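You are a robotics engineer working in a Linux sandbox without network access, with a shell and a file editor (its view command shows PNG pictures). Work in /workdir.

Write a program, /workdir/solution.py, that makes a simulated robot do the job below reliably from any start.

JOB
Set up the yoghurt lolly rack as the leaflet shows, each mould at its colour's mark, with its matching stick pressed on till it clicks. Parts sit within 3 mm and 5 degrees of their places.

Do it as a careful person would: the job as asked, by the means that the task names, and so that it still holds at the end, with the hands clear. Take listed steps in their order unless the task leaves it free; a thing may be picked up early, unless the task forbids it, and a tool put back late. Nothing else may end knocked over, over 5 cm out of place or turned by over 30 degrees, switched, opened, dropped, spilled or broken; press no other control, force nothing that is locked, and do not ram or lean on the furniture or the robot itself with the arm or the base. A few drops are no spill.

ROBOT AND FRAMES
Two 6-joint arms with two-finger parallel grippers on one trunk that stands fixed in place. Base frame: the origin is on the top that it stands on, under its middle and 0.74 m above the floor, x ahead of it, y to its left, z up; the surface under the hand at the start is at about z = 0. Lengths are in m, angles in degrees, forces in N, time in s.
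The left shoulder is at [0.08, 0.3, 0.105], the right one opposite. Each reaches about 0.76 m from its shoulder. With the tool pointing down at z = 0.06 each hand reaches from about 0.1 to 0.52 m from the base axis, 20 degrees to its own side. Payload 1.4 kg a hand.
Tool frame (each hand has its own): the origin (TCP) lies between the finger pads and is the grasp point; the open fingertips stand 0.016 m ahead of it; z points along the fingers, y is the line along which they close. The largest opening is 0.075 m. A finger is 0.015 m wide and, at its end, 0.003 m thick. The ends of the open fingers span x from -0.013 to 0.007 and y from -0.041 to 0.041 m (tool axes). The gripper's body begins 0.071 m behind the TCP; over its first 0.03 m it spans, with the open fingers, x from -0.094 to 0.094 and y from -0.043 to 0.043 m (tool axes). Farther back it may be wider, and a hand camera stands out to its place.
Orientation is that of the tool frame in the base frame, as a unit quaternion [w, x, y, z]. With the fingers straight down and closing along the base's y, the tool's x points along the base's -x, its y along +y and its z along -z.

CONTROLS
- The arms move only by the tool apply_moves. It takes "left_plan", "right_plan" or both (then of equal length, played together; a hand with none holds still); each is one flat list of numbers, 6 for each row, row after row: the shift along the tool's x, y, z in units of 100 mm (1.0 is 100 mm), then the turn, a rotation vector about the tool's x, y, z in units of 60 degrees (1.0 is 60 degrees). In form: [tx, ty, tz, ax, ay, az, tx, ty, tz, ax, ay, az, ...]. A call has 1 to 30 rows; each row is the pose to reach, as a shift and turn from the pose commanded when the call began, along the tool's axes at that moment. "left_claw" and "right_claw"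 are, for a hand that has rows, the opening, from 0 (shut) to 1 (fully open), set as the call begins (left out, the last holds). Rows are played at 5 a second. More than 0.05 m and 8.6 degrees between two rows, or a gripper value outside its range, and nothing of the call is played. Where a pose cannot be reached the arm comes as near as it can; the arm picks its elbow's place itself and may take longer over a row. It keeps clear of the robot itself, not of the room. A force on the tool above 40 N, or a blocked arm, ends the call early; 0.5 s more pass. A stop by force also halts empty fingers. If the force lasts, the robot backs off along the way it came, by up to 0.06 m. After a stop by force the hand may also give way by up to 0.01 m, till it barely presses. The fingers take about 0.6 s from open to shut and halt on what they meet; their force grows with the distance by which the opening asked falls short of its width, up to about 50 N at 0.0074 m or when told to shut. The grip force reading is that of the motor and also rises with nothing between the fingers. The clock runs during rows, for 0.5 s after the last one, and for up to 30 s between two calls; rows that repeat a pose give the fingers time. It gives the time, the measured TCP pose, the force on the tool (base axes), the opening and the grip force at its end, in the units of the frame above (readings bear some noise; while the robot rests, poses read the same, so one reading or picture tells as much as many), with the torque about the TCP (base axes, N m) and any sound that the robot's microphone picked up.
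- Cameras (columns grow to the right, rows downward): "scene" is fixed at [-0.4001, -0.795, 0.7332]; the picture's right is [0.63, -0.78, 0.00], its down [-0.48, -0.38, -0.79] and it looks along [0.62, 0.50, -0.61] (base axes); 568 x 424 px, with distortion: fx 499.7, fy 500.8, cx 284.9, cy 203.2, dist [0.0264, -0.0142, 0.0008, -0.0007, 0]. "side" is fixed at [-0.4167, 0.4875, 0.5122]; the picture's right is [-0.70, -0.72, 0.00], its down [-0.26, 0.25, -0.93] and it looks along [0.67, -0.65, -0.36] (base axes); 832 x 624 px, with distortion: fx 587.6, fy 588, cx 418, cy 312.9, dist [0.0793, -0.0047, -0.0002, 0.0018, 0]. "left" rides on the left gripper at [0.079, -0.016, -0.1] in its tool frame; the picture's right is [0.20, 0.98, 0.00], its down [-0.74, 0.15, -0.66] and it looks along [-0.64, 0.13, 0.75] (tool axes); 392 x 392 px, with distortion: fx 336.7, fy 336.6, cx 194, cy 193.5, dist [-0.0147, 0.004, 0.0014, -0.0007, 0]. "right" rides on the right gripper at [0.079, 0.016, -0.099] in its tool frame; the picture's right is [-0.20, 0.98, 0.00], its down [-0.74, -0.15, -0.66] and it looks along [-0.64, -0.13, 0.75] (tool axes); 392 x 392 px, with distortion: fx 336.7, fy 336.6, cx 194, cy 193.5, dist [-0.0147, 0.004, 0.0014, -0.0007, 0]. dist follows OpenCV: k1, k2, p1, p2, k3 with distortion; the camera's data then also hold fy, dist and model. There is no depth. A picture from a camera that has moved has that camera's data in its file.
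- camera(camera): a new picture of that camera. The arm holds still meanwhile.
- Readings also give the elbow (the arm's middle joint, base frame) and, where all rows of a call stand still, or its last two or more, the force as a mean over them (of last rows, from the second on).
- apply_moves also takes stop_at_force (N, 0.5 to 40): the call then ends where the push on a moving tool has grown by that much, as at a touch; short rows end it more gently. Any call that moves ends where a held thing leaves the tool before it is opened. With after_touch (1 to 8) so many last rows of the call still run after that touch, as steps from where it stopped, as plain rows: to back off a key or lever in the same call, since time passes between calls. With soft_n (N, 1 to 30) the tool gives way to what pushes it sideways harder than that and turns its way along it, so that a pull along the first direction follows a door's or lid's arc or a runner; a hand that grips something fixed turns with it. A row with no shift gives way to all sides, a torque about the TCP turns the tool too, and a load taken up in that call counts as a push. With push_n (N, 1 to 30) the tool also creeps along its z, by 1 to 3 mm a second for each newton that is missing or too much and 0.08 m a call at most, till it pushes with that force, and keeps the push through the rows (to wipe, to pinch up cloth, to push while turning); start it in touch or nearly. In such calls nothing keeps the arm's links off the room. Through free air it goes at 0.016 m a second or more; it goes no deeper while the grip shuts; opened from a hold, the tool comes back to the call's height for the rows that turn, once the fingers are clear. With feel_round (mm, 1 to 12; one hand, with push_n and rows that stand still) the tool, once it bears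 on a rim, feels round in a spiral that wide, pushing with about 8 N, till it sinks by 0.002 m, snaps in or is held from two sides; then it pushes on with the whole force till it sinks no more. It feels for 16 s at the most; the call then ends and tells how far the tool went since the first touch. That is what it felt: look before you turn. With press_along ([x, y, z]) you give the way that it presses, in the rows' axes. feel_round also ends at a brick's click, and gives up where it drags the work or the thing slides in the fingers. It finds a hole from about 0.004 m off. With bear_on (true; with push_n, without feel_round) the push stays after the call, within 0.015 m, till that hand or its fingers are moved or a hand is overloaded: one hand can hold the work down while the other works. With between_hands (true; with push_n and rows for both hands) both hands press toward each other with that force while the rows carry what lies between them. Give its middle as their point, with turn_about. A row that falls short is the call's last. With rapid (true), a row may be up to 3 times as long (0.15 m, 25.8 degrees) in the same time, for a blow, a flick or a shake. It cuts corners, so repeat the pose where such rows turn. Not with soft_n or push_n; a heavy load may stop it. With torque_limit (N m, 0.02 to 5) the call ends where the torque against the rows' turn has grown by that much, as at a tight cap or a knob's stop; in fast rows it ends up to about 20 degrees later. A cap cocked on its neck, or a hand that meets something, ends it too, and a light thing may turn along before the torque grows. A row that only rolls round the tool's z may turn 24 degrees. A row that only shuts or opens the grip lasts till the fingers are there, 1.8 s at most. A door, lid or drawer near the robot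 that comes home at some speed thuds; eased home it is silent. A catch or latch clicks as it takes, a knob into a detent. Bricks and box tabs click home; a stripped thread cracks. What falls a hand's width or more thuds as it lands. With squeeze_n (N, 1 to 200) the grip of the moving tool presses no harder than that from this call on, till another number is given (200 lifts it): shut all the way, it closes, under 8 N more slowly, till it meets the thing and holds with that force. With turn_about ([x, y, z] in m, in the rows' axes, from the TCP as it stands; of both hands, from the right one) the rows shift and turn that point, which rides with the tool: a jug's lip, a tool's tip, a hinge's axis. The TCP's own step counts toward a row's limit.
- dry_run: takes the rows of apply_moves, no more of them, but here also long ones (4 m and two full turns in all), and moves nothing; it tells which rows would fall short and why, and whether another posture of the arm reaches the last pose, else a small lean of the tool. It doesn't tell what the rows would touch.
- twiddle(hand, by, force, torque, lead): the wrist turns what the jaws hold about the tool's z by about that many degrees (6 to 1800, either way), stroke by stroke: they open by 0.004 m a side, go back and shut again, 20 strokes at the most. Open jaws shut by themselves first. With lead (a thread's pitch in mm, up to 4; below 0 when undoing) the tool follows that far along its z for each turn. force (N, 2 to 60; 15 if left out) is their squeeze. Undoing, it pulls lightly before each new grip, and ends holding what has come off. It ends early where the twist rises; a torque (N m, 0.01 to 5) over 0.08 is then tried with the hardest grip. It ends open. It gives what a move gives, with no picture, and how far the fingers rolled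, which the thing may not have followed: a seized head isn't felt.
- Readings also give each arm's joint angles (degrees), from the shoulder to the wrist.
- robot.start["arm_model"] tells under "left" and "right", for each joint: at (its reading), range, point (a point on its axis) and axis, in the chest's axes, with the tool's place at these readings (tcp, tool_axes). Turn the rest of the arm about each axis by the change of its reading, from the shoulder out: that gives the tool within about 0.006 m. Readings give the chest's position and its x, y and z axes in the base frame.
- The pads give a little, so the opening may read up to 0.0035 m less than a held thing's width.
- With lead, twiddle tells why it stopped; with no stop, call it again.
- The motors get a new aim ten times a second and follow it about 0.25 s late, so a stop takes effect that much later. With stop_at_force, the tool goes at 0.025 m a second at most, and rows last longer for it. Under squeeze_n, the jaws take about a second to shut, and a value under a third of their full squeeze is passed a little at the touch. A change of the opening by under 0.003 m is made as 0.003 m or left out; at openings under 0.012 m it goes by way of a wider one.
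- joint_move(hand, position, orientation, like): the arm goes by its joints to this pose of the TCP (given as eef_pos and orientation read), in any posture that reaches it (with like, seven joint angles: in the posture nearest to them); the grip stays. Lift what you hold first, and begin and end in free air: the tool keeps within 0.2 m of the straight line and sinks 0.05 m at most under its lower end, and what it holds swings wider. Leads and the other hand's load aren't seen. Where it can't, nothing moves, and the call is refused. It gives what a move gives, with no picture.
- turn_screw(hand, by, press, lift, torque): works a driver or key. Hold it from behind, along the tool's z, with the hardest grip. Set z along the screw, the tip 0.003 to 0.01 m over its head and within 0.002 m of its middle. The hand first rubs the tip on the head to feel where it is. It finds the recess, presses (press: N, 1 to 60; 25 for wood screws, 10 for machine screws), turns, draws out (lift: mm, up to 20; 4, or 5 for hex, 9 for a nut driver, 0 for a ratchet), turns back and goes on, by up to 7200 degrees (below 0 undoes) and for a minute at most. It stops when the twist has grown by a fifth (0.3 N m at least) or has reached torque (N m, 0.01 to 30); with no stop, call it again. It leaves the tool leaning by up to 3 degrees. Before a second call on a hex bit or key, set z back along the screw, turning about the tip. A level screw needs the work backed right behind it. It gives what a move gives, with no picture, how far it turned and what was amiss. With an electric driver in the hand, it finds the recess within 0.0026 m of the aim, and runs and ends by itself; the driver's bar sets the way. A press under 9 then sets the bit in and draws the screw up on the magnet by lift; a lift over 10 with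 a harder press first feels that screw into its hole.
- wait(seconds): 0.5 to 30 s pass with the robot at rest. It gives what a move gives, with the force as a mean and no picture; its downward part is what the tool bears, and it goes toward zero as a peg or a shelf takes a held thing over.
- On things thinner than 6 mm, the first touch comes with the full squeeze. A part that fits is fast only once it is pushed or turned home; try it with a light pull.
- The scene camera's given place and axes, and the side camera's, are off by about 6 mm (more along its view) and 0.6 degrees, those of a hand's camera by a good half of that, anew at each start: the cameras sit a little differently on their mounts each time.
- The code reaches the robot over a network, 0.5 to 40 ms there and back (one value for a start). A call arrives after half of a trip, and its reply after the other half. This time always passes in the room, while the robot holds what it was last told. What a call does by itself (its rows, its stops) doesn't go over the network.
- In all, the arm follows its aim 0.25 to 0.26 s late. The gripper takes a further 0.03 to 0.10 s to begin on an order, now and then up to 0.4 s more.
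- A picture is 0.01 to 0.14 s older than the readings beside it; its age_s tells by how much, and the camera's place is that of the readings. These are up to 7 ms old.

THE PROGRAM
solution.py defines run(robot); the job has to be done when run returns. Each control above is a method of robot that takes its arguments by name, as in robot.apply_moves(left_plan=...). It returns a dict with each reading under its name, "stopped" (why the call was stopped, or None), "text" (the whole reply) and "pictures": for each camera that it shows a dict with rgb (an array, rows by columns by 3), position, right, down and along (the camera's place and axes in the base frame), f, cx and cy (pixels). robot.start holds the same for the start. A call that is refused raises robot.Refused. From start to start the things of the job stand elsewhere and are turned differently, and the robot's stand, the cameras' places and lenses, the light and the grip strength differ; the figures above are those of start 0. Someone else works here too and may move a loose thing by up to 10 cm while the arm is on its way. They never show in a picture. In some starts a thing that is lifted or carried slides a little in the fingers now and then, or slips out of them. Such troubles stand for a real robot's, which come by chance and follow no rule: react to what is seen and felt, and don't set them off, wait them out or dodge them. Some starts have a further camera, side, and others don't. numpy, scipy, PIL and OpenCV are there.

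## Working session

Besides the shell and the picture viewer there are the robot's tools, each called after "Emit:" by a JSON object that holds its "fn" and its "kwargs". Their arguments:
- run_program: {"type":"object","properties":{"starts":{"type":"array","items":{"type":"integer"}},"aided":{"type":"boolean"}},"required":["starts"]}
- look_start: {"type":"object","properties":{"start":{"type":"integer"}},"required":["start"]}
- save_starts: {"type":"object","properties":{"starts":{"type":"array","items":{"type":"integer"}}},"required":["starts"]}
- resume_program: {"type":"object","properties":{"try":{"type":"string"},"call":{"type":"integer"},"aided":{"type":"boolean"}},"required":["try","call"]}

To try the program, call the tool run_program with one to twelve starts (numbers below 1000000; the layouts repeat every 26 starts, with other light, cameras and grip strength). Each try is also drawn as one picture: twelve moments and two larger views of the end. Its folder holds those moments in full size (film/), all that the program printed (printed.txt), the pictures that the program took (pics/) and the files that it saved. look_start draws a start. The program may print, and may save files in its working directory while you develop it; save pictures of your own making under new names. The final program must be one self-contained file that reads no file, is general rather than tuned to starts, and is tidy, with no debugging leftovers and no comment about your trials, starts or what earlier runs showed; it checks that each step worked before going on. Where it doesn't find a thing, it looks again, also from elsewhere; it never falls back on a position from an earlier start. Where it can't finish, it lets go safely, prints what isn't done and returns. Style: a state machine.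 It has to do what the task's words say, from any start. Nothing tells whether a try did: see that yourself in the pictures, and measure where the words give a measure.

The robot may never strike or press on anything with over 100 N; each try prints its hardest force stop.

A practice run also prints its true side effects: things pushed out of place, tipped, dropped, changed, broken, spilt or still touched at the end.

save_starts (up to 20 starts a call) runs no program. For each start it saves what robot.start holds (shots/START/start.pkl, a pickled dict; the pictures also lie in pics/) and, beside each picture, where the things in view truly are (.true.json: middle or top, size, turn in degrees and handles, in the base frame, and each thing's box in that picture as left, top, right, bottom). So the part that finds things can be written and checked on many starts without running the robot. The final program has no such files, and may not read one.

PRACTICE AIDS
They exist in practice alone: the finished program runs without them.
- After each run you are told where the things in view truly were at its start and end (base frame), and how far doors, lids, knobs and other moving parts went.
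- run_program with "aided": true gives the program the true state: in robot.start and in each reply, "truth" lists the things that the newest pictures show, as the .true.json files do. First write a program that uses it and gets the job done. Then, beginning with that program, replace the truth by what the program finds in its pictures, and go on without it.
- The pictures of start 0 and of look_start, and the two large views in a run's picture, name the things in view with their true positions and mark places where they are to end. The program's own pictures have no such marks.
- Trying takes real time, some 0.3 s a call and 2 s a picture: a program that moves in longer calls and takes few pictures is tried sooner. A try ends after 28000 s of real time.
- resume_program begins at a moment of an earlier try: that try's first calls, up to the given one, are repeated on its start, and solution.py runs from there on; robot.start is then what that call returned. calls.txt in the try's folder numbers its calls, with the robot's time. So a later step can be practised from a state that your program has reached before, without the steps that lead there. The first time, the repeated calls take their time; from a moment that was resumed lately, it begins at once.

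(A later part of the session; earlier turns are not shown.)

```bash
cd /workdir && cat src/50_paths.py src/55_grasps.py src/60_motion.py
```

```text
# --------------------------------------------------------------------------
# Room to move in, paths through it, and postures to look from.
# --------------------------------------------------------------------------

HOME = np.array([0, -30, 98, 78, 0, 0]) * DEG  # drawn in, high up
JOINT_REACH = np.array([0.4, 0.5, 0.4, 0.25, 0.18, 0.1])  # how far each joint swings the hand
TABLE = box((6000, 6000, 100), (0, 0, -50))
ROOMY = 30 * MM  # clearances are not measured beyond this
TALLEST_PART = 0.105  # what stands on the table stays below this
FENCE = 0.245  # an arm stays this near to its foot until the leaflet and the wall are known


class Space:
    """The clearance of an arm with this opening, and with a load (balls in the tool's axes)."""

    def __init__(self, world, arm, gap, load=None, but=(), more=(), alone=False):
        self.arm, self.fenced = arm, world.leaflet.place is None
        other = next(other for other in world.arms if other is not arm)
        shunned = ([] if alone else other.boxes()) + ([] if self.fenced else world.leaflet.boxes()[2:]) + STAND[1:]
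        boxes = world.boxes(but, arm) + [TABLE, *more]
        boxes += [(pose, half, radius + 0.015) for pose, half, radius in shunned]
        self.boxes = Boxes(boxes + [(arm.foot @ pose, half, radius) for pose, half, radius in FOOT])
        self.bodies = arm.bodies(gap) + ([] if load is None else [(6, load)])
        self.floor = -1.0

    def clearance(self, q):
        frames, room = self.arm.frames(q), np.full(len(q), ROOMY)
        upper_arm = inverse(frames[1])
        for link, balls in self.bodies:
            middle = balls[:, :3].mean(0)
            extent = (np.linalg.norm(balls[:, :3] - middle, axis=1) + balls[:, 3]).max()
            points, radii = apply(frames[link], balls[:, :3]), balls[:, 3]
            near = self.boxes.distances(points.mean(1)) < extent + ROOMY
            near[-len(FOOT):] &= link > 1
            chosen, postures = np.nonzero(near)
            np.minimum.at(room, postures, (self.boxes.distances(points[postures], chosen) - radii).min(1))
            if link == 6:
                x, y, z = np.moveaxis(apply(upper_arm, points), -1, 0)
                beside = np.sqrt(x ** 2 + y ** 2 + (z - np.clip(z, 0, UPPER_ARM)) ** 2) - 0.055
                room = np.minimum(room, (np.minimum(beside, points[..., 2] - self.floor) - radii).min(1))
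            if self.fenced:
                out = np.linalg.norm(points[..., :2] - self.arm.foot[:2, 3], axis=-1) + radii
                room = np.minimum(room, FENCE + 0.015 - out.max(1))
        return room

    def lowest(self, q):
        """The height of the lowest point of the hand and its load."""
        pose = self.arm.pose(q)
        return np.min([(apply(pose, balls[:, :3])[..., 2] - balls[:, 3]).min(-1)
                       for link, balls in self.bodies if link == 6], 0)

    def free(self, a, b, margin):
        line = np.linspace(a, b, int(travel(a, b) / 0.012) + 2)
        return all(self.clearance(part).min() > margin for part in (line[2::5], line) if len(part))

    def path(self, start, goal, margin=15 * MM):
        """Postures from start to goal, above the parts if that can be done; None if there are none."""
        ends = np.array([start, goal])
        self.floor = -1.0
        margin = min(margin, self.clearance(ends).min() - 1.5 * MM)
        ups = [[end + share * np.r_[0, HOME[1:4] - end[1:4], 0, 0] for share in (0.15, 0.4, 1)]
               + [np.r_[end[0], HOME[1:]]] for end in ends]
        random = np.random.default_rng(0)
        detours = (start + goal + 2 * np.r_[ends[:, 0].mean(), HOME[1:]]) / 4 + random.normal(0, 0.45, (60, 6))
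        detours = np.clip(detours, LOWER_LIMITS, UPPER_LIMITS)
        detours = detours[self.clearance(detours) > margin][:20]
        routes = [[]] + [[via] for via in [*ups[0], *ups[1], *detours]] + [[a, b] for a in ups[0] for b in ups[1]]
        routes += [[a, via, b] for a in ups[0][:2] for via in detours for b in ups[1][:2]]
        routes = sorted(([start, *route, goal] for route in routes), key=lambda route: sum(map(travel, route, route[1:])))
        for floor in (min(TALLEST_PART, self.lowest(ends).min() - margin - 3 * MM), -1.0):
            self.floor, known = floor, {}
            for route in routes:
                for a, b in zip(route, route[1:]):
                    key = a.tobytes() + b.tobytes()
                    if key not in known:
                        known[key] = self.free(a, b, margin)
                    if not known[key]:
                        break
                else:
                    self.floor = -1.0
                    return route
        return None

    def hover(self, pose, height):
        """A roomy posture about this far above or behind a pose, from which it is a short way in."""
        outward = np.arctan2(*(pose[:2, 3] - self.arm.foot[:2, 3])[::-1])
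        at = flat(*pose[:2, 3], outward, pose[2, 3])
        poses = np.array([shift(z=height * share * up) @ at @ turn(Y, -lean * DEG) @ inverse(at)
                          @ pose @ shift(z=-height * share * (1 - up))
                          for share in (1, 0.6, 0.3) for lean in (0, 8, 18) for up in (1, 0.5, 0)])
        goal, _ = self.arm.angles(pose)
        q, possible = self.arm.angles(poses)
        room = np.where(possible, self.clearance(q), -1)
        margin = min(self.clearance(goal[None])[0] - 1.5 * MM, 5 * MM)
        for index in np.argsort(-np.minimum(room, 18 * MM) + np.arange(len(q)) * 1e-4):
            if room[index] > margin and self.free(q[index], goal, margin):
                return q[index]
        return goal


def travel(a, b):
    """About how far the hand goes between two postures."""
    return np.linalg.norm((a - b) * JOINT_REACH, axis=-1)


class Outlooks:
    """Many postures of an arm from which its camera looks at the table."""

    def __init__(self, world, arm):
        random = np.random.default_rng(1)
        q = random.uniform(LOWER_LIMITS, UPPER_LIMITS, (150000, 6))
        q[:, 1] = random.uniform(-55, 55, len(q)) * DEG
        q[:, 3] = random.uniform(115, 200, len(q)) * DEG - q[:, 1] - q[:, 2]
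        q = q[np.abs(q[:, 3]) < UPPER_LIMITS[3]]
        cameras = arm.ideal_pose(q) @ arm.given_mount
        q = q[(cameras[:, 2, 2] < -0.5) & (cameras[:, 2, 3] > 0.17)]
        self.fenced = q[Space(world, arm, OPEN, alone=True).clearance(q) > 15 * MM]
        self.free = np.vstack([self.fenced[:1000], q[:5000]])

    @staticmethod
    def quality(view, cameras, points):
        """How well each camera pose would show each point, from 0 to 1, if nothing is in between."""
        seen = apply(inverse(cameras), points)
        pixels, distance = view.project(seen), np.linalg.norm(seen, axis=-1)
        clear = cv2.distanceTransform(np.pad(~view.covered, 1).astype(np.uint8), cv2.DIST_L2, 3)[1:-1, 1:-1]
        around = clear[view.index(pixels)] * distance / view.focal[0] * (seen[..., 2] > 0.08)
        steep = (cameras[:, None, 2, 3] - points[:, 2]) / distance
        return ramp(around, 0.015, 0.05) * ramp(distance, 1.0, 0.25) * ramp(steep, 0.25, 0.75)


# --------------------------------------------------------------------------
# Grasps, and plans that bring a part to its goal, with stopovers if need be.
# --------------------------------------------------------------------------

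APPROACH = 30 * MM  # the straight way in to a grasp, and out of it
OPEN_BY, RELEASE_BY = 14 * MM, 7 * MM
STOPOVER_COST = 3.0
HAND_EXTREMES = np.array([(0, 0, 15, 1), (79, 0, -99, 24), (-85, 0, -78, 11)]) * MM
INSERTION = {"plate": 24 * MM, "mould": 59 * MM, "stick": 61 * MM}
ACROSS, ALONG, UPRIGHT = shift(), turn(Z, np.pi / 2), turn(X, np.pi / 2)  # how the jaws close

# The tool's pose in a part's axes, the width between the pads, a cost, and
# whether the grasp is fit to put the part into the rack.
GRASP = np.dtype([("pose", float, (4, 4)), ("width", float), ("cost", float), ("exact", bool)])


def grasps(point, jaws, width, depths, leans, cost=0.0, exact=True):
    """Grasps at a point, which lies so deep behind the fingertips, at any of these leans."""
    return np.array([
        (shift(*np.multiply(point, MM)) @ jaws @ turn(Y, np.pi + lean * DEG) @ turn(Z, flip)
         @ shift(z=(depth - 16) * MM), width * MM, cost + (depths[0] - depth) / 20 + exact * (lean / 50) ** 2, exact)
        for depth in depths for flip in (0, np.pi) for lean in leans], GRASP)


WIDE_LEANS, ALL_LEANS = range(-120, 121, 6), range(-180, 180, 8)
GRASPS = {
    "plate": np.concatenate([grasps((x, 0, 4), ACROSS, 58, [11], range(-40, 41, 8), abs(x) / 25)
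                             for x in (0, -20, 20, -40, 40)]),
    "mould": np.concatenate([
        grasps((0, 0, 70), ACROSS, 26, [13], WIDE_LEANS), grasps((0, 0, 76), ACROSS, 27, [9], WIDE_LEANS, 0.3),
        grasps((0, 0, 70), ALONG, 47, [13], WIDE_LEANS), grasps((0, 0, 76), ALONG, 48, [9], WIDE_LEANS, 0.3),
        grasps((0, 0, 50), ALONG, 44, [9], ALL_LEANS, 1, False),
        grasps((0, 0, 50), ACROSS, 24, [13], ALL_LEANS, 1, False)]),
    "stick": np.concatenate([
        grasps((0, 0, 24), ACROSS, 8, [13], WIDE_LEANS), grasps((0, 0, 29), ACROSS, 8, [7], WIDE_LEANS, 0.4),
        grasps((0, 0, 24), ALONG, 21, [13], WIDE_LEANS), grasps((0, 0, 28), ALONG, 21, [10, 6], WIDE_LEANS, 0.3),
        grasps((0, 0, 1.8), ALONG, 55.6, [10, 5], ALL_LEANS, 1, False),
        grasps((0, 0, -22), ALONG, 12, [7], ALL_LEANS, 1.5, False),
        *[grasps((x, 0, -1.4), UPRIGHT, 10, [3], ALL_LEANS, 2, False) for x in (-18, 18)]]),
}


def load_of(thing, grip):
    balls = BALLS[thing.kind]
    return np.c_[apply(grip, balls[:, :3]), balls[:, 3]]


def lift_of(thing, pose):
    """How far a part has to rise straight up before it is free."""
    if thing.kind == "plate":
        return 24 * MM if pose[2, 3] > 30 * MM else 12 * MM
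    if pose[2, 2] > 0.9 and pose[2, 3] > 4 * MM:
        return INSERTION[thing.kind]
    return 12 * MM


class Planner:
    """Plans for one part. Costs are arrays with a row for each arm and a column for each grasp."""

    def __init__(self, world, thing):
        self.world, self.thing, self.grasps = world, thing, GRASPS[thing.kind]
        if thing.holder:
            self.grasps = np.append(self.grasps, thing.grasp)
            self.grasps["pose"][-1] = inverse(thing.grip)
        self.none = np.full((len(world.arms), len(self.grasps)), np.inf)

    def costs(self, pose, rise, opening, before):
        """Adds what each grasp costs for the part at this pose; infinite where it cannot be done."""
        costs = self.none.copy()
        for arm, row, earlier in zip(self.world.arms, costs, before):
            chosen = np.flatnonzero(np.isfinite(earlier))
            tools = pose @ self.grasps["pose"][chosen]
            tools = np.stack([tools, tools @ shift(z=-APPROACH / 2), tools @ shift(z=-APPROACH),
                              shift(z=rise / 2) @ tools, shift(z=rise) @ tools], 1)
            q, possible = arm.angles(tools, 1)
            possible = possible.all(1) & (np.abs(q - q[:, :1]).max((1, 2)) < 1)
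            widths = self.grasps["width"][chosen]
            for width in np.unique(widths[possible]):
                these = possible & (widths == width)
                entering = Space(self.world, arm, min(width + opening, OPEN), but=[self.thing],
                                 more=self.thing.boxes(pose), alone=True)
                rising = Space(self.world, arm, width, but=[self.thing], alone=True)
                room = np.minimum(entering.clearance(q[these, :3].reshape(-1, 6)).reshape(-1, 3).min(1),
                                  rising.clearance(q[these, 3:].reshape(-1, 6)).reshape(-1, 2).min(1))
                slack = np.minimum(q[these] - LOWER_LIMITS, UPPER_LIMITS - q[these]).min((1, 2))
                slack = np.minimum(slack, q[these, :, 2].min(1) - STRAIGHT_ELBOW)
                row[chosen[these]] = np.where(room > 1 * MM, 2 * ramp(room, 3.5 * MM, 1 * MM)
                                              + 1.5 * ramp(slack, 8 * DEG, 0), np.inf)
        return costs + before

    def picks(self, pose, before):
        return self.costs(pose, lift_of(self.thing, pose), OPEN_BY, before)

    def placings(self, goal):
        before = np.where(self.grasps["exact"], self.grasps["cost"], self.none)
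        return self.costs(goal, INSERTION[self.thing.kind], RELEASE_BY, before)

    def starts(self):
        """The grasps in which the part can leave where it is."""
        if not self.thing.holder:
            return self.picks(self.thing.pose, np.zeros_like(self.none))
        costs = self.none.copy()
        costs[self.world.arms.index(self.thing.holder), -1] = 0
        return costs

    def free_spots(self):
        """Poses in which the part could rest on the table, and how cramped it is there."""
        world, (rest, span, _) = self.world, RESTS[self.thing.kind][self.thing.kind == "stick"]
        spots = grid(world.leaflet.pose, (-0.8, 0.8), (-0.5, 0.1), 0.035)
        spots = spots[(spots[:, 0] > 0.08) & world.within_reach(spots, 0.52)]
        room = Boxes(world.boxes([self.thing])).distances(np.c_[spots, np.full(len(spots), 0.01)]).min(0)
        least = 0.055 if self.thing.kind == "mould" else 0.07
        spots, room = spots[room > least], room[room > least]
        angles = np.arange(0, span, 20) * DEG
        poses = flat(spots[:, :1], spots[:, 1:], angles) @ rest
        return poses.reshape(-1, 4, 4), np.repeat(ramp(room, least + 0.05, least), len(angles))

    def bounds(self, poses, costs):
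        """A quick lower bound on the cost of using any of the grasps at each of the poses."""
        best = np.full(len(poses), np.inf)
        heights = apply(poses[0] @ self.grasps["pose"], HAND_EXTREMES[:, :3])[..., 2] - HAND_EXTREMES[:, 3]
        for arm, row in zip(self.world.arms, np.where(heights.min(1) > 2 * MM, costs, np.inf)):
            chosen = np.argsort(row)[:min(np.isfinite(row).sum(), 40)]
            _, possible = arm.angles(shift(z=0.02) @ poses[:, None] @ self.grasps["pose"][chosen], 0)
            best = np.minimum(best, np.where(possible, row[chosen], np.inf).min(1, initial=np.inf))
        return best

    def plan(self, goals, holders=()):
        """The next move of the cheapest plan: its cost, the arm, the grasp and where the part goes.

        `holders` are poses in which the part can be stood up, to be grasped anew.
        """
        starts = self.starts()
        moves = [(self.placings(goal), goal) for goal in goals]
        finals = np.min([costs for costs, _ in moves], 0)
        for pose in holders if (starts + finals).min() > STOPOVER_COST else ():
            moves.append((self.placings(pose) + self.picks(pose, finals).min() + STOPOVER_COST, pose))
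        finals = np.min([costs for costs, _ in moves], 0)
        options = [(starts + costs, pose) for costs, pose in moves]
        if self.thing.kind != "plate" and (starts + finals).min() > 2 * STOPOVER_COST and np.isfinite(starts).any():
            starts = starts + np.where(self.grasps["exact"], 0, self.grasps["cost"])
            poses, crowding = self.free_spots()
            detours = crowding + np.linalg.norm(poses[:, :3, 3] - goals[0][:3, 3], axis=1) + STOPOVER_COST
            limit = finals.min() + 4 * STOPOVER_COST
            bounds = self.bounds(poses, starts) + detours + np.minimum(self.bounds(poses, finals), limit)
            for index in np.argsort(bounds + 2 * np.random.default_rng(0).random(len(poses)))[:40]:
                onward = min(self.picks(poses[index], finals).min(), limit)
                options.append((self.picks(poses[index], starts) + detours[index] + onward, poses[index]))
        costs, pose = min(options, key=lambda option: option[0].min())
        arm, grasp = np.unravel_index(costs.argmin(), costs.shape)
        return costs.min(), self.world.arms[arm], self.grasps[grasp], pose


# --------------------------------------------------------------------------
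# Moving the arms and taking pictures.
# --------------------------------------------------------------------------

ROW_SHIFT, ROW_TURN, MOST_ROWS = 0.04, 7 * DEG, 30
BUMP = 25.0  # N: a push that no move through free air should meet


class Trouble(Exception):
    """A step did not go as planned."""


class Driver:
    def __init__(self, robot, world):
        self.robot, self.world = robot, world
        self.outlooks = {arm: Outlooks(world, arm) for arm in world.arms}
        self.latest = {}

    def play(self, arm, poses, **options):
        """Plays rows that lead through these poses, given as the motors would read them."""
        rows = [to_twist(inverse(arm.reading) @ pose) for pose in poses]
        plan = [float(number) for row in rows for number in np.r_[row[3:] * 10, row[:3] / (60 * DEG)]]
        reply = self.robot.apply_moves(**{arm.side + "_plan": plan}, **options)
        arm.read(reply)
        return reply

    def grip(self, arm, gap, squeeze=200):
        return self.play(arm, [arm.reading] * 2, squeeze_n=squeeze,
                         **{arm.side + "_claw": float(min(gap / OPEN, 1))})

    def follow(self, arm, route, pace=1.0):
        """Moves through these postures, easing in and out of each."""
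        poses = []
        for a, b in zip(route, route[1:]):
            fine = arm.ideal_pose(np.linspace(a, b, 25))
            lengths = np.r_[0, np.cumsum([max(np.divide(difference(*pair), (ROW_SHIFT, ROW_TURN))) + 1e-9
                                          for pair in zip(fine, fine[1:])])]
            steps = np.r_[0.5, np.ones(int(lengths[-1] / pace)), 0.5]
            shares = np.interp(np.cumsum(steps) / steps.sum(), lengths / lengths[-1], np.linspace(0, 1, 25))
            poses += list(arm.ideal_pose(a + shares[:, None] * (b - a)))
        poses.append(poses[-1])
        for first in range(0, len(poses), MOST_ROWS):
            if first:
                arm.reading = poses[first - 1]
            reply = self.play(arm, poses[first:first + MOST_ROWS])
            if reply["stopped"]:
                raise Trouble(f"the {arm.side} arm stopped: {reply['stopped']}")

    def space(self, arm, **options):
        load = load_of(arm.held, arm.held.grip) if arm.held else None
        return Space(self.world, arm, arm.gap, load, **options)

    def go(self, arm, q):
        """Goes to a posture by a clear path, for which the other arm may have to make way."""
        if travel(arm.q, q) < 2 * MM:
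            return
        other = next(other for other in self.world.arms if other is not arm)
        space = self.space(arm)
        route = space.path(arm.q, q) if space.clearance(q[None])[0] > 0 else None
        if route is None and not other.held:
            self.park(other)
            route = self.space(arm).path(arm.q, q)
        if route is None:
            raise Trouble(f"no way for the {arm.side} arm")
        self.follow(arm, route, 0.7 if arm.held else 1.0)

    def park(self, arm):
        """Draws an arm in and turns it away from the other."""
        space, away = self.space(arm), np.sign(arm.foot[1, 3])
        postures = np.array([np.r_[away * swing * DEG, HOME[1:]] for swing in (25, 0, 50, -25)])
        q = postures[np.minimum(space.clearance(postures), 15 * MM).argmax()]
        route = space.path(arm.q, q) if travel(arm.q, q) > 0.02 else None
        if route:
            self.follow(arm, route)

    def rise(self, arm):
        """Gains some room above the parts."""
        self.follow(arm, [arm.q, self.space(arm).hover(arm.pose(), 0.09)], 0.7)

    def slide(self, arm, pose, step=8 * MM, **options):
        """Moves the tool straight to a pose near by."""
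        here = arm.pose()
        distance, angle = difference(here, pose)
        count = min(int(max(distance / step, angle / (3 * DEG))) + 1, MOST_ROWS - 1)
        q, _ = arm.angles(np.array([between(here, pose, share) for share in np.arange(count + 1) / count]), 3)
        poses = list(arm.ideal_pose(q[1:] + arm.q - q[0]))
        return self.play(arm, poses + poses[-1:], **options)

    def settle(self, arm, pose, tolerance=0.7 * MM):
        """Slides to a pose in free air, and corrects for the joints' friction."""
        for _ in range(4):
            distance, angle = difference(arm.pose(), pose)
            if distance < tolerance and angle < tolerance / 0.12:
                break
            if self.slide(arm, pose)["stopped"]:
                raise Trouble(f"the {arm.side} hand met something")

    def look(self, arm):
        """Takes a picture, and fits all known things that it should show."""
        world = self.world
        view = world.add_view(self.robot.camera(camera=arm.side)["pictures"][arm.side], arm)
        arm.q, arm.reading = view.q, arm.ideal_pose(view.q)
        self.latest[arm] = view
        world.update(view)
        return view

    def shown(self, view, camera, points, blockers):
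        """How well a camera in this pose shows each of the points."""
        quality = Outlooks.quality(view, camera[None], points)[0]
        return quality * ~blockers.hide(camera[:3, 3], points)

    def look_at(self, arms, points, needs, but=()):
        """Takes the picture that shows the needed points best; returns it and how well it does."""
        blockers, options = Boxes(self.world.boxes(but)), []
        wanted = np.argsort(-needs * (1 + np.random.default_rng(0).random(len(needs))))[:160]
        for arm in arms:
            q = self.outlooks[arm].free if self.world.leaflet.place else self.outlooks[arm].fenced
            cameras = arm.pose(q) @ arm.mount
            effort = 1 + 0.7 * travel(q, arm.q)
            gains = Outlooks.quality(self.latest[arm], cameras, points[wanted]) @ needs[wanted] / effort
            order, space = np.argsort(-gains)[:1500], self.space(arm, alone=True)
            order = order[(space.clearance(q[order]) > 15 * MM) & (space.lowest(q[order]) > TALLEST_PART + 0.02)]
            options += [(self.shown(self.latest[arm], cameras[index], points, blockers) @ needs / effort[index],
                         arm, q[index]) for index in order[:20]]
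        for _, arm, q in sorted(options, key=lambda option: -option[0])[:6]:
            if self.space(arm, alone=True).path(arm.q, q):
                self.go(arm, q)
                view = self.look(arm)
                return view, self.shown(view, view.pose, points, blockers)
        raise Trouble("no posture to look from")
```

```bash
cd /workdir && cat src/70_job.py; cat dev/lib.py; cat dev/feas.py dev/rerun.py dev/resnap.py dev/show.py
```

```text
# --------------------------------------------------------------------------
# The job.
# --------------------------------------------------------------------------

SQUEEZE = {"plate": 30, "mould": 15, "stick": 40}  # N
TOUCH = 10.0  # N
MOST_TRIES, MOST_TROUBLES = 7, 30


class Job:
    """A state machine: each state does one step, checks it, and returns the next state."""

    def __init__(self, robot):
        self.world = World(robot.start)
        self.driver = Driver(robot, self.world)
        self.tries = dict.fromkeys(self.world.things, 0)
        self.thing = self.arm = None  # the part being worked on, and the arm that does it
        self.grasp = self.support = self.seat = None  # how it is taken; on what it goes, and where

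    def run(self):
        state, troubles = self.survey, 0
        while state:
            try:
                state = state()
            except Trouble as trouble:
                print(f"{state.__name__}: {trouble}")
                troubles += 1
                state = self.recover if troubles < MOST_TROUBLES else None

    # What belongs where.

    def support_of(self, thing):
        world = self.world
        if thing.kind == "stick":
            return world.moulds[COLOURS.index(thing.colour)]
        return world.plate if thing.kind == "mould" else world.base

    def goals(self, thing):
        support = self.support_of(thing).pose
        if thing.kind == "plate":
            goal = support @ shift(z=PLATE_ON_POSTS)
            return [goal if goal[:3, X] @ self.world.leaflet.pose[:3, X] > 0 else goal @ HALF_TURN]
        goal = support @ (shift(z=MOULD_HEIGHT) if thing.kind == "stick"
                          else shift(SLOTS[thing.colour], 0, POCKET_FLOOR - PLATE_ON_POSTS))
        return [goal, goal @ HALF_TURN]

    def in_place(self, thing):
        if thing.missing or thing.holder:
            return False
        return any(np.all(np.less(difference(goal, thing.pose), (3.5 * MM, (1 if thing.kind == "plate" else 5) * DEG)))
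                   for goal in self.goals(thing))

    def holders(self, stick):
        """Poses in which a stick could stand in another one's open mould."""
        return [goal for other in self.world.sticks if other is not stick and self.support_of(other).fitted
                for goal in self.goals(other) if self.vacant(goal)]

    def vacant(self, seat):
        return all(np.linalg.norm(stick.pose[:3, 3] - seat[:3, 3]) > 0.02 for stick in self.world.sticks if stick.place)

    def plan(self, thing):
        return Planner(self.world, thing).plan(self.goals(thing), self.holders(thing) if thing.kind == "stick" else ())

    # Looking.

    def look(self):
        """Takes a picture with the working hand, and follows up whatever has moved."""
        view = self.driver.look(self.arm)
        finder = Finder(self.world, [view])
        for colour in COLOURS:
            finder.small(colour)
        return view

    def search(self, things, least, most):
        """Looks round, first near the places where these things last were, until all are found."""
        world, views = self.world, []
        spots = grid(shift(), (-0.15, 0.85), (-0.95, 0.95), 0.05)
        points = np.c_[spots, np.full(len(spots), 0.03)][world.within_reach(spots, 0.75)]
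        needs = np.ones(len(points))
        for thing in things:
            if thing.place:
                needs += 200 * np.exp(-np.sum((points - thing.pose[:3, 3]) ** 2, 1) / 0.09 ** 2)
        for count in range(most):
            arms = [world.arms[count % 2]] if count < least else [arm for arm in world.arms if not arm.held]
            view, shown = self.driver.look_at(arms, points, needs * world.on_table(points))
            needs *= 1 - 0.85 * shown
            views.append(view)
            if count >= least / 2:
                Finder(world, views).everything()
            if count + 1 >= least and not any(thing.missing for thing in things):
                return True
        return False

    def seen(self, thing, view):
        """A thing's pose, as this view shows it if it does."""
        return thing.fit.room_pose() if thing.shown_in(view) else thing.pose

    def target(self, view):
        return self.seen(self.support, view) @ self.seat if self.support else self.seat

    def tool_for(self, pose):
        return pose @ inverse(self.thing.grip)

    # States.

    def survey(self):
        world = self.world
        for arm in world.arms:
            self.driver.look(arm)
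        for arm in world.arms:
            self.driver.follow(arm, [arm.q, HOME])
        self.search(world.things, 10, 36)
        return self.choose if all(thing.place for thing in (world.plate, world.base, world.leaflet)) else self.finish

    def choose(self):
        """Picks the next part, in the leaflet's order: plate, moulds, sticks."""
        world = self.world
        for group in ([world.plate], world.moulds, world.sticks):
            waiting = [thing for thing in group if not thing.fitted and self.tries[thing] < MOST_TRIES
                       and (thing.kind == "plate" or self.support_of(thing).fitted)]
            if waiting:
                self.thing = self.thing if self.thing in waiting else min(waiting, key=self.urgency)
                self.tries[self.thing] += 1
                return self.locate
        return self.finish

    def urgency(self, thing):
        """Lying sticks go first, while there are open moulds to stand them up in."""
        if thing.kind != "stick" or thing.missing or thing.pose[2, 2] > 0.9:
            return self.tries[thing], 0
        planner = Planner(self.world, thing)
        aslant = (planner.grasps["pose"][:, 2, 2] > -0.7) & (planner.grasps["width"] > 15 * MM)
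        return self.tries[thing], -min(planner.placings(goal)[:, aslant].min() for goal in self.goals(thing))

    def locate(self):
        thing = self.thing
        if thing.missing and not self.search([thing], 0, 14):
            raise Trouble(f"the {thing.name} is not to be found")
        cost, arm, self.grasp, _ = self.plan(thing)
        if not np.isfinite(cost):
            raise Trouble(f"no way to move the {thing.name}")
        if self.arm not in (None, arm):
            self.driver.park(self.arm)
        self.arm = arm
        return self.reach

    def reach(self):
        """Brings the open hand before the part, and makes sure that the part is still there."""
        thing, arm, driver = self.thing, self.arm, self.driver
        place, before = thing.place, self.grasp["pose"] @ shift(z=-APPROACH)
        driver.grip(arm, self.grasp["width"] + OPEN_BY)
        driver.go(arm, driver.space(arm, alone=True).hover(thing.pose @ before, 0.07))
        self.look()
        if thing.place is place and not thing.lost:
            driver.go(arm, arm.angles(thing.pose @ before, 3)[0])
            view = self.look()
            if thing.place is place and thing.shown_in(view):
                return self.take
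            thing.lost |= thing.place is place
            driver.rise(arm)
        return self.choose

    def take(self):
        thing, arm, driver = self.thing, self.arm, self.driver
        pose = thing.fit.room_pose()
        tool = pose @ self.grasp["pose"]
        driver.settle(arm, tool @ shift(z=-APPROACH / 2), 1.2 * MM)
        if driver.slide(arm, tool, stop_at_force=TOUCH)["stopped"]:
            print("touch", difference(arm.pose(), tool))
        driver.grip(arm, 0, SQUEEZE[thing.kind])
        if not -5 * MM < arm.gap - self.grasp["width"] < 4 * MM or arm.gap < 1 * MM:
            thing.lost = True
            raise Trouble(f"the jaws missed the {thing.name} (gap {arm.gap / MM:.1f} mm)")
        miss = to_twist(inverse(arm.pose()) @ tool) * [0, 1, 0, 1, 0, 1]
        self.world.take(thing, arm, self.grasp, from_twist(miss) @ inverse(self.grasp["pose"]))
        reply = driver.slide(arm, shift(z=lift_of(thing, pose)) @ arm.pose())
        if reply["stopped"]:
            raise Trouble(f"lifting the {thing.name}: {reply['stopped']}")
        driver.rise(arm)
        return self.carry

    def check_hold(self):
        view = self.look()
        if not self.thing.shown_in(view):
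            raise Trouble(f"the {self.thing.name} does not show in the hand")
        return view

    def carry(self):
        """Brings the part over the place where it is to go next."""
        thing, arm, driver, world = self.thing, self.arm, self.driver, self.world
        view = self.check_hold()
        cost, _, _, target = self.plan(thing)
        if not np.isfinite(cost):
            raise Trouble(f"nowhere to put the {thing.name}")
        self.support = self.support_of(thing)
        if thing.kind == "stick":
            self.support = min((mould for mould in world.moulds if mould.fitted),
                               key=lambda mould: np.linalg.norm(mould.pose[:2, 3] - target[:2, 3]))
        if lift_of(thing, target) < INSERTION[thing.kind]:
            self.support = None
        self.seat = inverse(self.support.pose) @ target if self.support else target
        above = shift(z=lift_of(thing, target))
        driver.go(arm, driver.space(arm, alone=True).hover(self.tool_for(above @ self.target(view)), 0.05))
        view = self.check_hold()
        driver.go(arm, arm.angles(self.tool_for(above @ self.target(view)), 3)[0])
        return self.lower

    def lower(self):
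        thing, arm, driver = self.thing, self.arm, self.driver
        view = self.check_hold()
        if self.support and not self.support.shown_in(view):
            print("support not seen", self.support.name)
        lift = lift_of(thing, self.target(view))
        driver.settle(arm, self.tool_for(shift(z=lift) @ self.target(view)))
        if lift > 40 * MM:
            if driver.slide(arm, self.tool_for(shift(z=12 * MM) @ self.target(view)), stop_at_force=TOUCH)["stopped"]:
                print("touch early")
            view = self.check_hold()
            driver.settle(arm, self.tool_for(shift(z=12 * MM) @ self.target(view)), 0.5 * MM)
        target = self.target(view)
        final = thing.kind != "stick" or self.support is self.support_of(thing)
        reply = driver.slide(arm, self.tool_for(shift(z=(-1 if final else 3) * MM) @ target), 4 * MM, stop_at_force=TOUCH)
        print(thing.name, self.support and self.support.name, "down", (to_twist(inverse(target) @ thing.pose)[3:] / MM).round(1), arm.force, reply["stopped"], reply.get("sound"))
        return self.press if thing.kind == "stick" and final else self.release

    def press(self):
        thing, arm = self.thing, self.arm
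        start, down = arm.pose(), -arm.pose()[2, :3]
        for force in (12, 20, 30):
            reply = self.driver.play(arm, [arm.reading] * 6, push_n=force, press_along=down.tolist())
            print("press", force, ((arm.pose() - start)[:3, 3] / MM).round(1), arm.force, reply["stopped"], "click" in reply["text"])
            if "click" in reply["text"]:
                thing.fitted = True
                break
        return self.release

    def release(self):
        thing, arm, driver, world = self.thing, self.arm, self.driver, self.world
        pose = self.support.pose @ self.seat if self.support else self.seat
        driver.grip(arm, self.grasp["width"] + RELEASE_BY)
        world.let_go(thing, pose)
        driver.slide(arm, arm.pose() @ shift(z=-APPROACH))
        self.look()
        driver.rise(arm)
        self.look()
        if thing.kind != "stick":
            thing.fitted = self.in_place(thing)
        print(thing.name, "rests", (to_twist(inverse(pose) @ thing.pose) / spread(1, 1)).round(1), thing.fitted, thing.lost)
        return self.choose

    def recover(self):
        thing, arm, driver = self.thing, self.arm, self.driver
        if arm:
            driver.grip(arm, min(arm.gap + OPEN_BY, OPEN))
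            if arm.held:
                self.world.let_go(thing, thing.pose)
                thing.lost = True
            driver.rise(arm)
        self.thing = None
        return self.choose

    def finish(self):
        world = self.world
        for arm in world.arms:
            self.driver.park(arm)
        undone = [thing.name for thing in (world.plate, *world.moulds, *world.sticks) if not thing.fitted]
        print("Not done: " + ", ".join(undone) if undone else "The rack is set up.")


def run(robot):
    Job(robot).run()
import os;os.environ["OPENBLAS_NUM_THREADS"]="1"
import glob,sys,pickle,json,time
sys.path.insert(0,'/workdir/dev')
for _f in sorted(glob.glob('/workdir/src/*.py')):exec(compile(open(_f).read(),_f,'exec'))
from mont import mont
from truth import things as true_things
np.set_printoptions(precision=3,suppress=True,linewidth=170)
U=np.array([1/DEG]*3+[1000]*3)
def start_of(s):return pickle.load(open(f'/workdir/shots/{s}/start.pkl','rb'))
def bgr(view,k=2,gain=1.3):return cv2.resize(np.clip(view.image[...,::-1]*gain,0,255).astype(np.uint8),None,fx=k,fy=k,interpolation=cv2.INTER_CUBIC)
def dots(im,uv,k=2,col=(0,255,0),r=1):
    for u in np.clip(uv,-999,2999):cv2.circle(im,tuple(np.round((u+.5)*k-.5).astype(int).tolist()),r,col,-1)
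def fproj(c,P):
    Xc=apply(inverse(camera_pose(c)),P);z=np.maximum(Xc[:,2],1e-3);x=Xc[:,0]/z;y=Xc[:,1]/z
    k1,k2,p1,p2,k3=c['dist'];r=np.minimum(x*x+y*y,1.5);g=1+k1*r+k2*r*r
    return np.c_[c['f']*x*g+c['cx'],c['fy']*y*g+c['cy']],z
def boxedges(im,c,boxes,k,col):
    for pose,h,r in boxes:
        V=np.array(list(itertools.product((-1,1),repeat=3)))*(np.minimum(h,1)+r)
        for i in range(8):
            for b in(1,2,4):
                if not i&b:
                    uv,z=fproj(c,apply(pose,np.linspace(V[i],V[i|b],10)))
                    if (z>.05).all():cv2.polylines(im,[np.round(np.clip(uv,-3000,3000)*k).astype(np.int32)],False,col,1,cv2.LINE_AA)
def true_pose(t):
    n=t['name'];yaw=t['yaw']*DEG;x,y,z=t['centre']
    if n=='leaflet':return flat(x,y,yaw)@shift(y=-.0965)
    if n=='slotted plate':return flat(x,y,yaw,z-.004)
    if n=='lolly mould' and t['tilt']<20:return flat(x,y,yaw,z-.0425)
    if n=='lolly stick' and t['tilt']<20:return flat(x,y,yaw,z+.0075)
    if n in('lolly mould','lolly stick'):return None
    return flat(x,y,yaw)
def replay(run):
    "yields (reply with readings, side, picture)"
    last=None
    for tag,r in pickle.load(open(f'/workdir/runs/{run}/log.pkl','rb')):
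        if tag[0]!='pic':last=r
        elif tag[1] in('left','right') and last:yield last,tag[1],r['pictures'][tag[1]]
NAMES={'plate':'slotted plate','base':'rack base','block':'stick block','leaflet':'leaflet','mould':'lolly mould','stick':'lolly stick'}
def centre_of(th):
    c={'mould':(0,0,.0425),'stick':(0,0,-.008),'plate':(0,0,.004),'base':(0,0,.033),'block':(0,0,.028),'leaflet':(0,.0965,.133)}[th.kind];return apply(th.pose,c)
def compare(w,T):
    "errors of the located things against truth, after removing the common shift"
    out=[];pairs=[]
    for th in w.things:
        if th.kind=='rest':continue
        if not th.place:out.append(f'{th.name}:MISSING');continue
        c=centre_of(th);t=min([t for t in T if t['name']==NAMES[th.kind]],key=lambda t:np.linalg.norm(c-t['centre']));pairs.append((th,c,t))
    if not pairs:return ' '.join(out)
    A=np.array([np.r_[c[:2],1] for _,c,_ in pairs]);B=np.array([t['centre'][:2] for _,_,t in pairs]);k=np.linalg.norm(A[:,:2]-B,axis=1)<.04
    M=cv2.estimateAffinePartial2D(A[k,:2],B[k],method=cv2.LMEDS)[0] if k.sum()>2 else np.eye(3)[:2]
    for (th,c,t),a,b in zip(pairs,A,B):
        e=np.r_[M@a-b,c[2]-t['centre'][2]]*1000;yaw=(heading(th.pose)/DEG+np.degrees(np.arctan2(M[1,0],M[0,0]))-t['yaw']+90)%180-90;tilt=np.degrees(np.arccos(th.pose[2,2]))-t['tilt']
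        if np.linalg.norm(e)>4 or abs(yaw)>5 or abs(tilt)>6:out.append(f"{th.name}:{e.round(0)} yaw{yaw:.0f} tilt{tilt:.0f}/{t['tilt']}")
    return f'shift {np.median(A[:,:2]-B,0).round(3)} scale {np.hypot(*M[0,:2]):.3f} '+' '.join(out)
def load_log(run):
    L=pickle.load(open(f'/workdir/runs/{run}/log.pkl','rb'))
    for n,k,r in L[1:]:
        for p in r['pictures'].values():p['rgb']=cv2.imdecode(p['rgb'],1)
    return L
def views_of(run,w=None):
    L=load_log(run);w=w or World(L[0][2]);V=[]
    for n,k,r in L[1:]:
        if n=='camera':
            a=w.arms[k['camera']=='right'];V.append(w.add_view(r['pictures'][a.side],a))
        else:
            for a in w.arms:
                if a.side+'_plan' in k:a.read(r)
    return w,V
def overlay(w,v,k=1.0):
    im=bgr(v,k)
    for th in w.things:
        if (th.place or th.holder) and th.model:
            Z=inverse(v.pose)@th.pose
            if apply(Z,th.model.corners)[:,2].max()>.05:
                P=apply(Z,th.model.trace(v,Z)[0]);P=P[P[:,2]>.03];dots(im,v.project(P),k,(0,255,0) if any(p is th.place for p,_,_ in v.sightings) else(0,0,255),0)
    return im
def load_snaps(run):return {s['call']:s for s in pickle.load(open(f'/workdir/runs/{run}/snap.pkl','rb'))}
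def raw_log(run):return pickle.load(open(f'/workdir/runs/{run}/log.pkl','rb'))
def picture_at(L,i):
    (side,p),=L[i][2]['pictures'].items();return side,{**p,'rgb':cv2.imdecode(p['rgb'],1) if p['rgb'].ndim<3 else p['rgb']}
def world_at(L,s):
    "a world like the snapshot's, and the snapshot's view"
    w=World(L[0][2]);side,p=picture_at(L,s['call']);arm=w.arms[side=='right']
    for a,e,q in zip(w.arms,s['errors'],s['q']):a.set_errors(e);a.q=q
    for t in w.things:
        d=s['things'].get(t.name)
        if d and d['held']:w.take(t,arm,GRASPS[t.kind][0],d['first']);t.grip=d['grip']
        elif d:w.put(t,d['pose'],spread(.3,.5));t.lost=d['lost'];t.fitted=d['fitted']
    w.covariance[:110,:110]*=1e-4;arm.gap=s['gap'];v=View(p,arm);v.pose=s['camera'];v.cover_gripper();w.mask_wood(v);return w,v
def show(run,calls,cols=4,k=1.0,out='a'):
    L=raw_log(run);S=load_snaps(run);ims=[]
    calls=[c for c in calls if c in S]
    for c in calls:
        s=S[c];w,v=world_at(L,s);im=bgr(v,k,1.15);y=32
        for f in s['fits']:
            dots(im,f['pixels'].astype(float),k,(0,255,0) if f['good'] else(0,0,255),1 if k>1.2 else 0)
            if s['things'][f['name']]['held'] or not f['good']:cv2.putText(im,'%s n%d s%.2f !%.1f'%(f['name'],f['count'],f['share'],f['surprise']),(2,y),0,.4,(255,0,255),1);y+=13
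        ims.append(im)
    cv2.imwrite(f'/workdir/tmp/{out}.png',mont(ims,cols,calls))
exec(open('/workdir/dev/lib.py').read())
def true_world(s,sign=1):
    w=World(start_of(s));T=true_things(s);ms=list(w.moulds);ss=list(w.sticks);rng=np.random.default_rng(s+100*sign+1000);rng.shuffle(ms);rng.shuffle(ss)
    for t in T:
        n=t['name'];x,y,z=t['centre']
        th={'rack base':w.base,'slotted plate':w.plate,'stick block':w.block,'leaflet':w.leaflet,'plate rest':w.rest}.get(n) or (ms if n=='lolly mould' else ss).pop()
        p=true_pose(t)
        if p is None:p=flat(x,y,t['yaw']*DEG+(sign<0)*np.pi)@resting(th.kind,turn(X,(t['tilt'] if th.kind=='stick' else 92.6)*DEG))
        w.put(th,p,LEVEL)
    if not w.rest.place:w.put(w.rest,shift(z=-.014)@w.plate.pose,LEVEL)
    return w
def goals_of(w,th):
    if th.kind=='plate':
        g=w.base.pose@shift(z=PLATE_ON_POSTS);return [g if g[:3,0]@w.leaflet.pose[:3,0]>0 else g@HALF_TURN]
    k=COLOURS.index(th.colour);g=w.plate.pose@shift((k-2)*PITCH,0,POCKET_FLOOR-PLATE_ON_POSTS+(MOULD_HEIGHT if th.kind=='stick' else 0));return [g,g@HALF_TURN]
def hardness(w,th):
    P=Planner(w,th);steep=(P.grasps['pose'][:,2,2]>-.65)&(P.grasps['width']>.015)
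    return min(P.placings(g)[:,steep].min() for g in goals_of(w,th))
if __name__=='__main__':
  for s in map(int,sys.argv[2:]):
    w=true_world(s,int(sys.argv[1]));out=[];t0=time.time()
    for group in([w.plate],w.moulds,w.sticks):
        todo=list(group);fails=0;n={}
        if group is w.sticks:todo.sort(key=lambda t:(t.pose[2,2]>.9,-hardness(w,t)))
        while todo and fails<len(todo):
            th=todo[0];P=Planner(w,th);G=goals_of(w,th);H=[g for o in todo[1:] for g in goals_of(w,o)] if th.kind=='stick' else []
            cost,arm,g,to=P.plan(G,H);n[th]=n.get(th,0)+1
            if not np.isfinite(cost) or n[th]>4:todo.append(todo.pop(0));fails+=1;continue
            fails=0;home=any(np.allclose(to,x) for x in G)
            out.append(f"{th.kind[0]}{'' if th.pose[2,2]>.9 else '_'}{arm.side[0].upper()}{cost:.0f}{'' if home else '^' if to[2,3]>.05 else '>'}")
            th.place.pose=to
            if home:todo.pop(0)
        for th in todo:
            out+=[f'FAIL({th.kind} {th.pose[:3,3].round(2)} up{th.pose[2,2]:.1f} starts {np.isfinite(Planner(w,th).starts()).sum()})']
    print(s,'%.0fs'%(time.time()-t0),' '.join(o for o in out if not(o[0] in 'pm' and o[-1] in '012')),flush=True)
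"replays a logged run offline through the current code; stops where the calls diverge"
exec(open('/workdir/dev/lib.py').read())
class Stop(BaseException):pass
class Tape:
    class Refused(Exception):pass
    def __init__(s,run,until=10**9):s.L=load_log(run);s.start=s.L[0][2];s.i=0;s.until=until
    def next(s,name,k):
        if s.i>=s.until or s.i+1>=len(s.L):raise Stop('end')
        n,kk,r=s.L[s.i+1]
        if n!=name or set(k)!=set(kk):raise Stop(f'diverged at {s.i+1}: {name} {list(k)} vs {n} {list(kk)}')
        s.i+=1;return r
    def __getattr__(s,name):return lambda **k:s.next(name,k)
def rerun(run,until=10**9):
    t=Tape(run,until);j=Job(t)
    try:j.run()
    except Stop as e:print('stopped',t.i,e)
    return j,t
exec(open('/workdir/dev/rerun.py').read());exec(open('/workdir/dev/snap.py').read())
t=Tape(sys.argv[1],int(sys.argv[2]));_now=lambda:t.i;j=Job(t)
_p=print;print=lambda *a:0
_add=World.add_view
def add(w,p,a):
    if len(w.views)>40:w.views[-40].features=w.views[-40].image=None
    return _add(w,p,a)
World.add_view=add
try:j.run()
except Stop as e:_p(t.i,e)
pickle.dump(_SNAP,open(f'/workdir/runs/{sys.argv[1]}/snap.pkl','wb'))
exec(open('/workdir/dev/lib.py').read())
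for f in glob.glob('/workdir/tmp/*.png'):os.remove(f)
calls=[c for a in sys.argv[4:] for c in (range(int(a.split('-')[0]),int(a.split('-')[-1])+1))]
show(sys.argv[1],calls,int(sys.argv[2]),float(sys.argv[3]))
```

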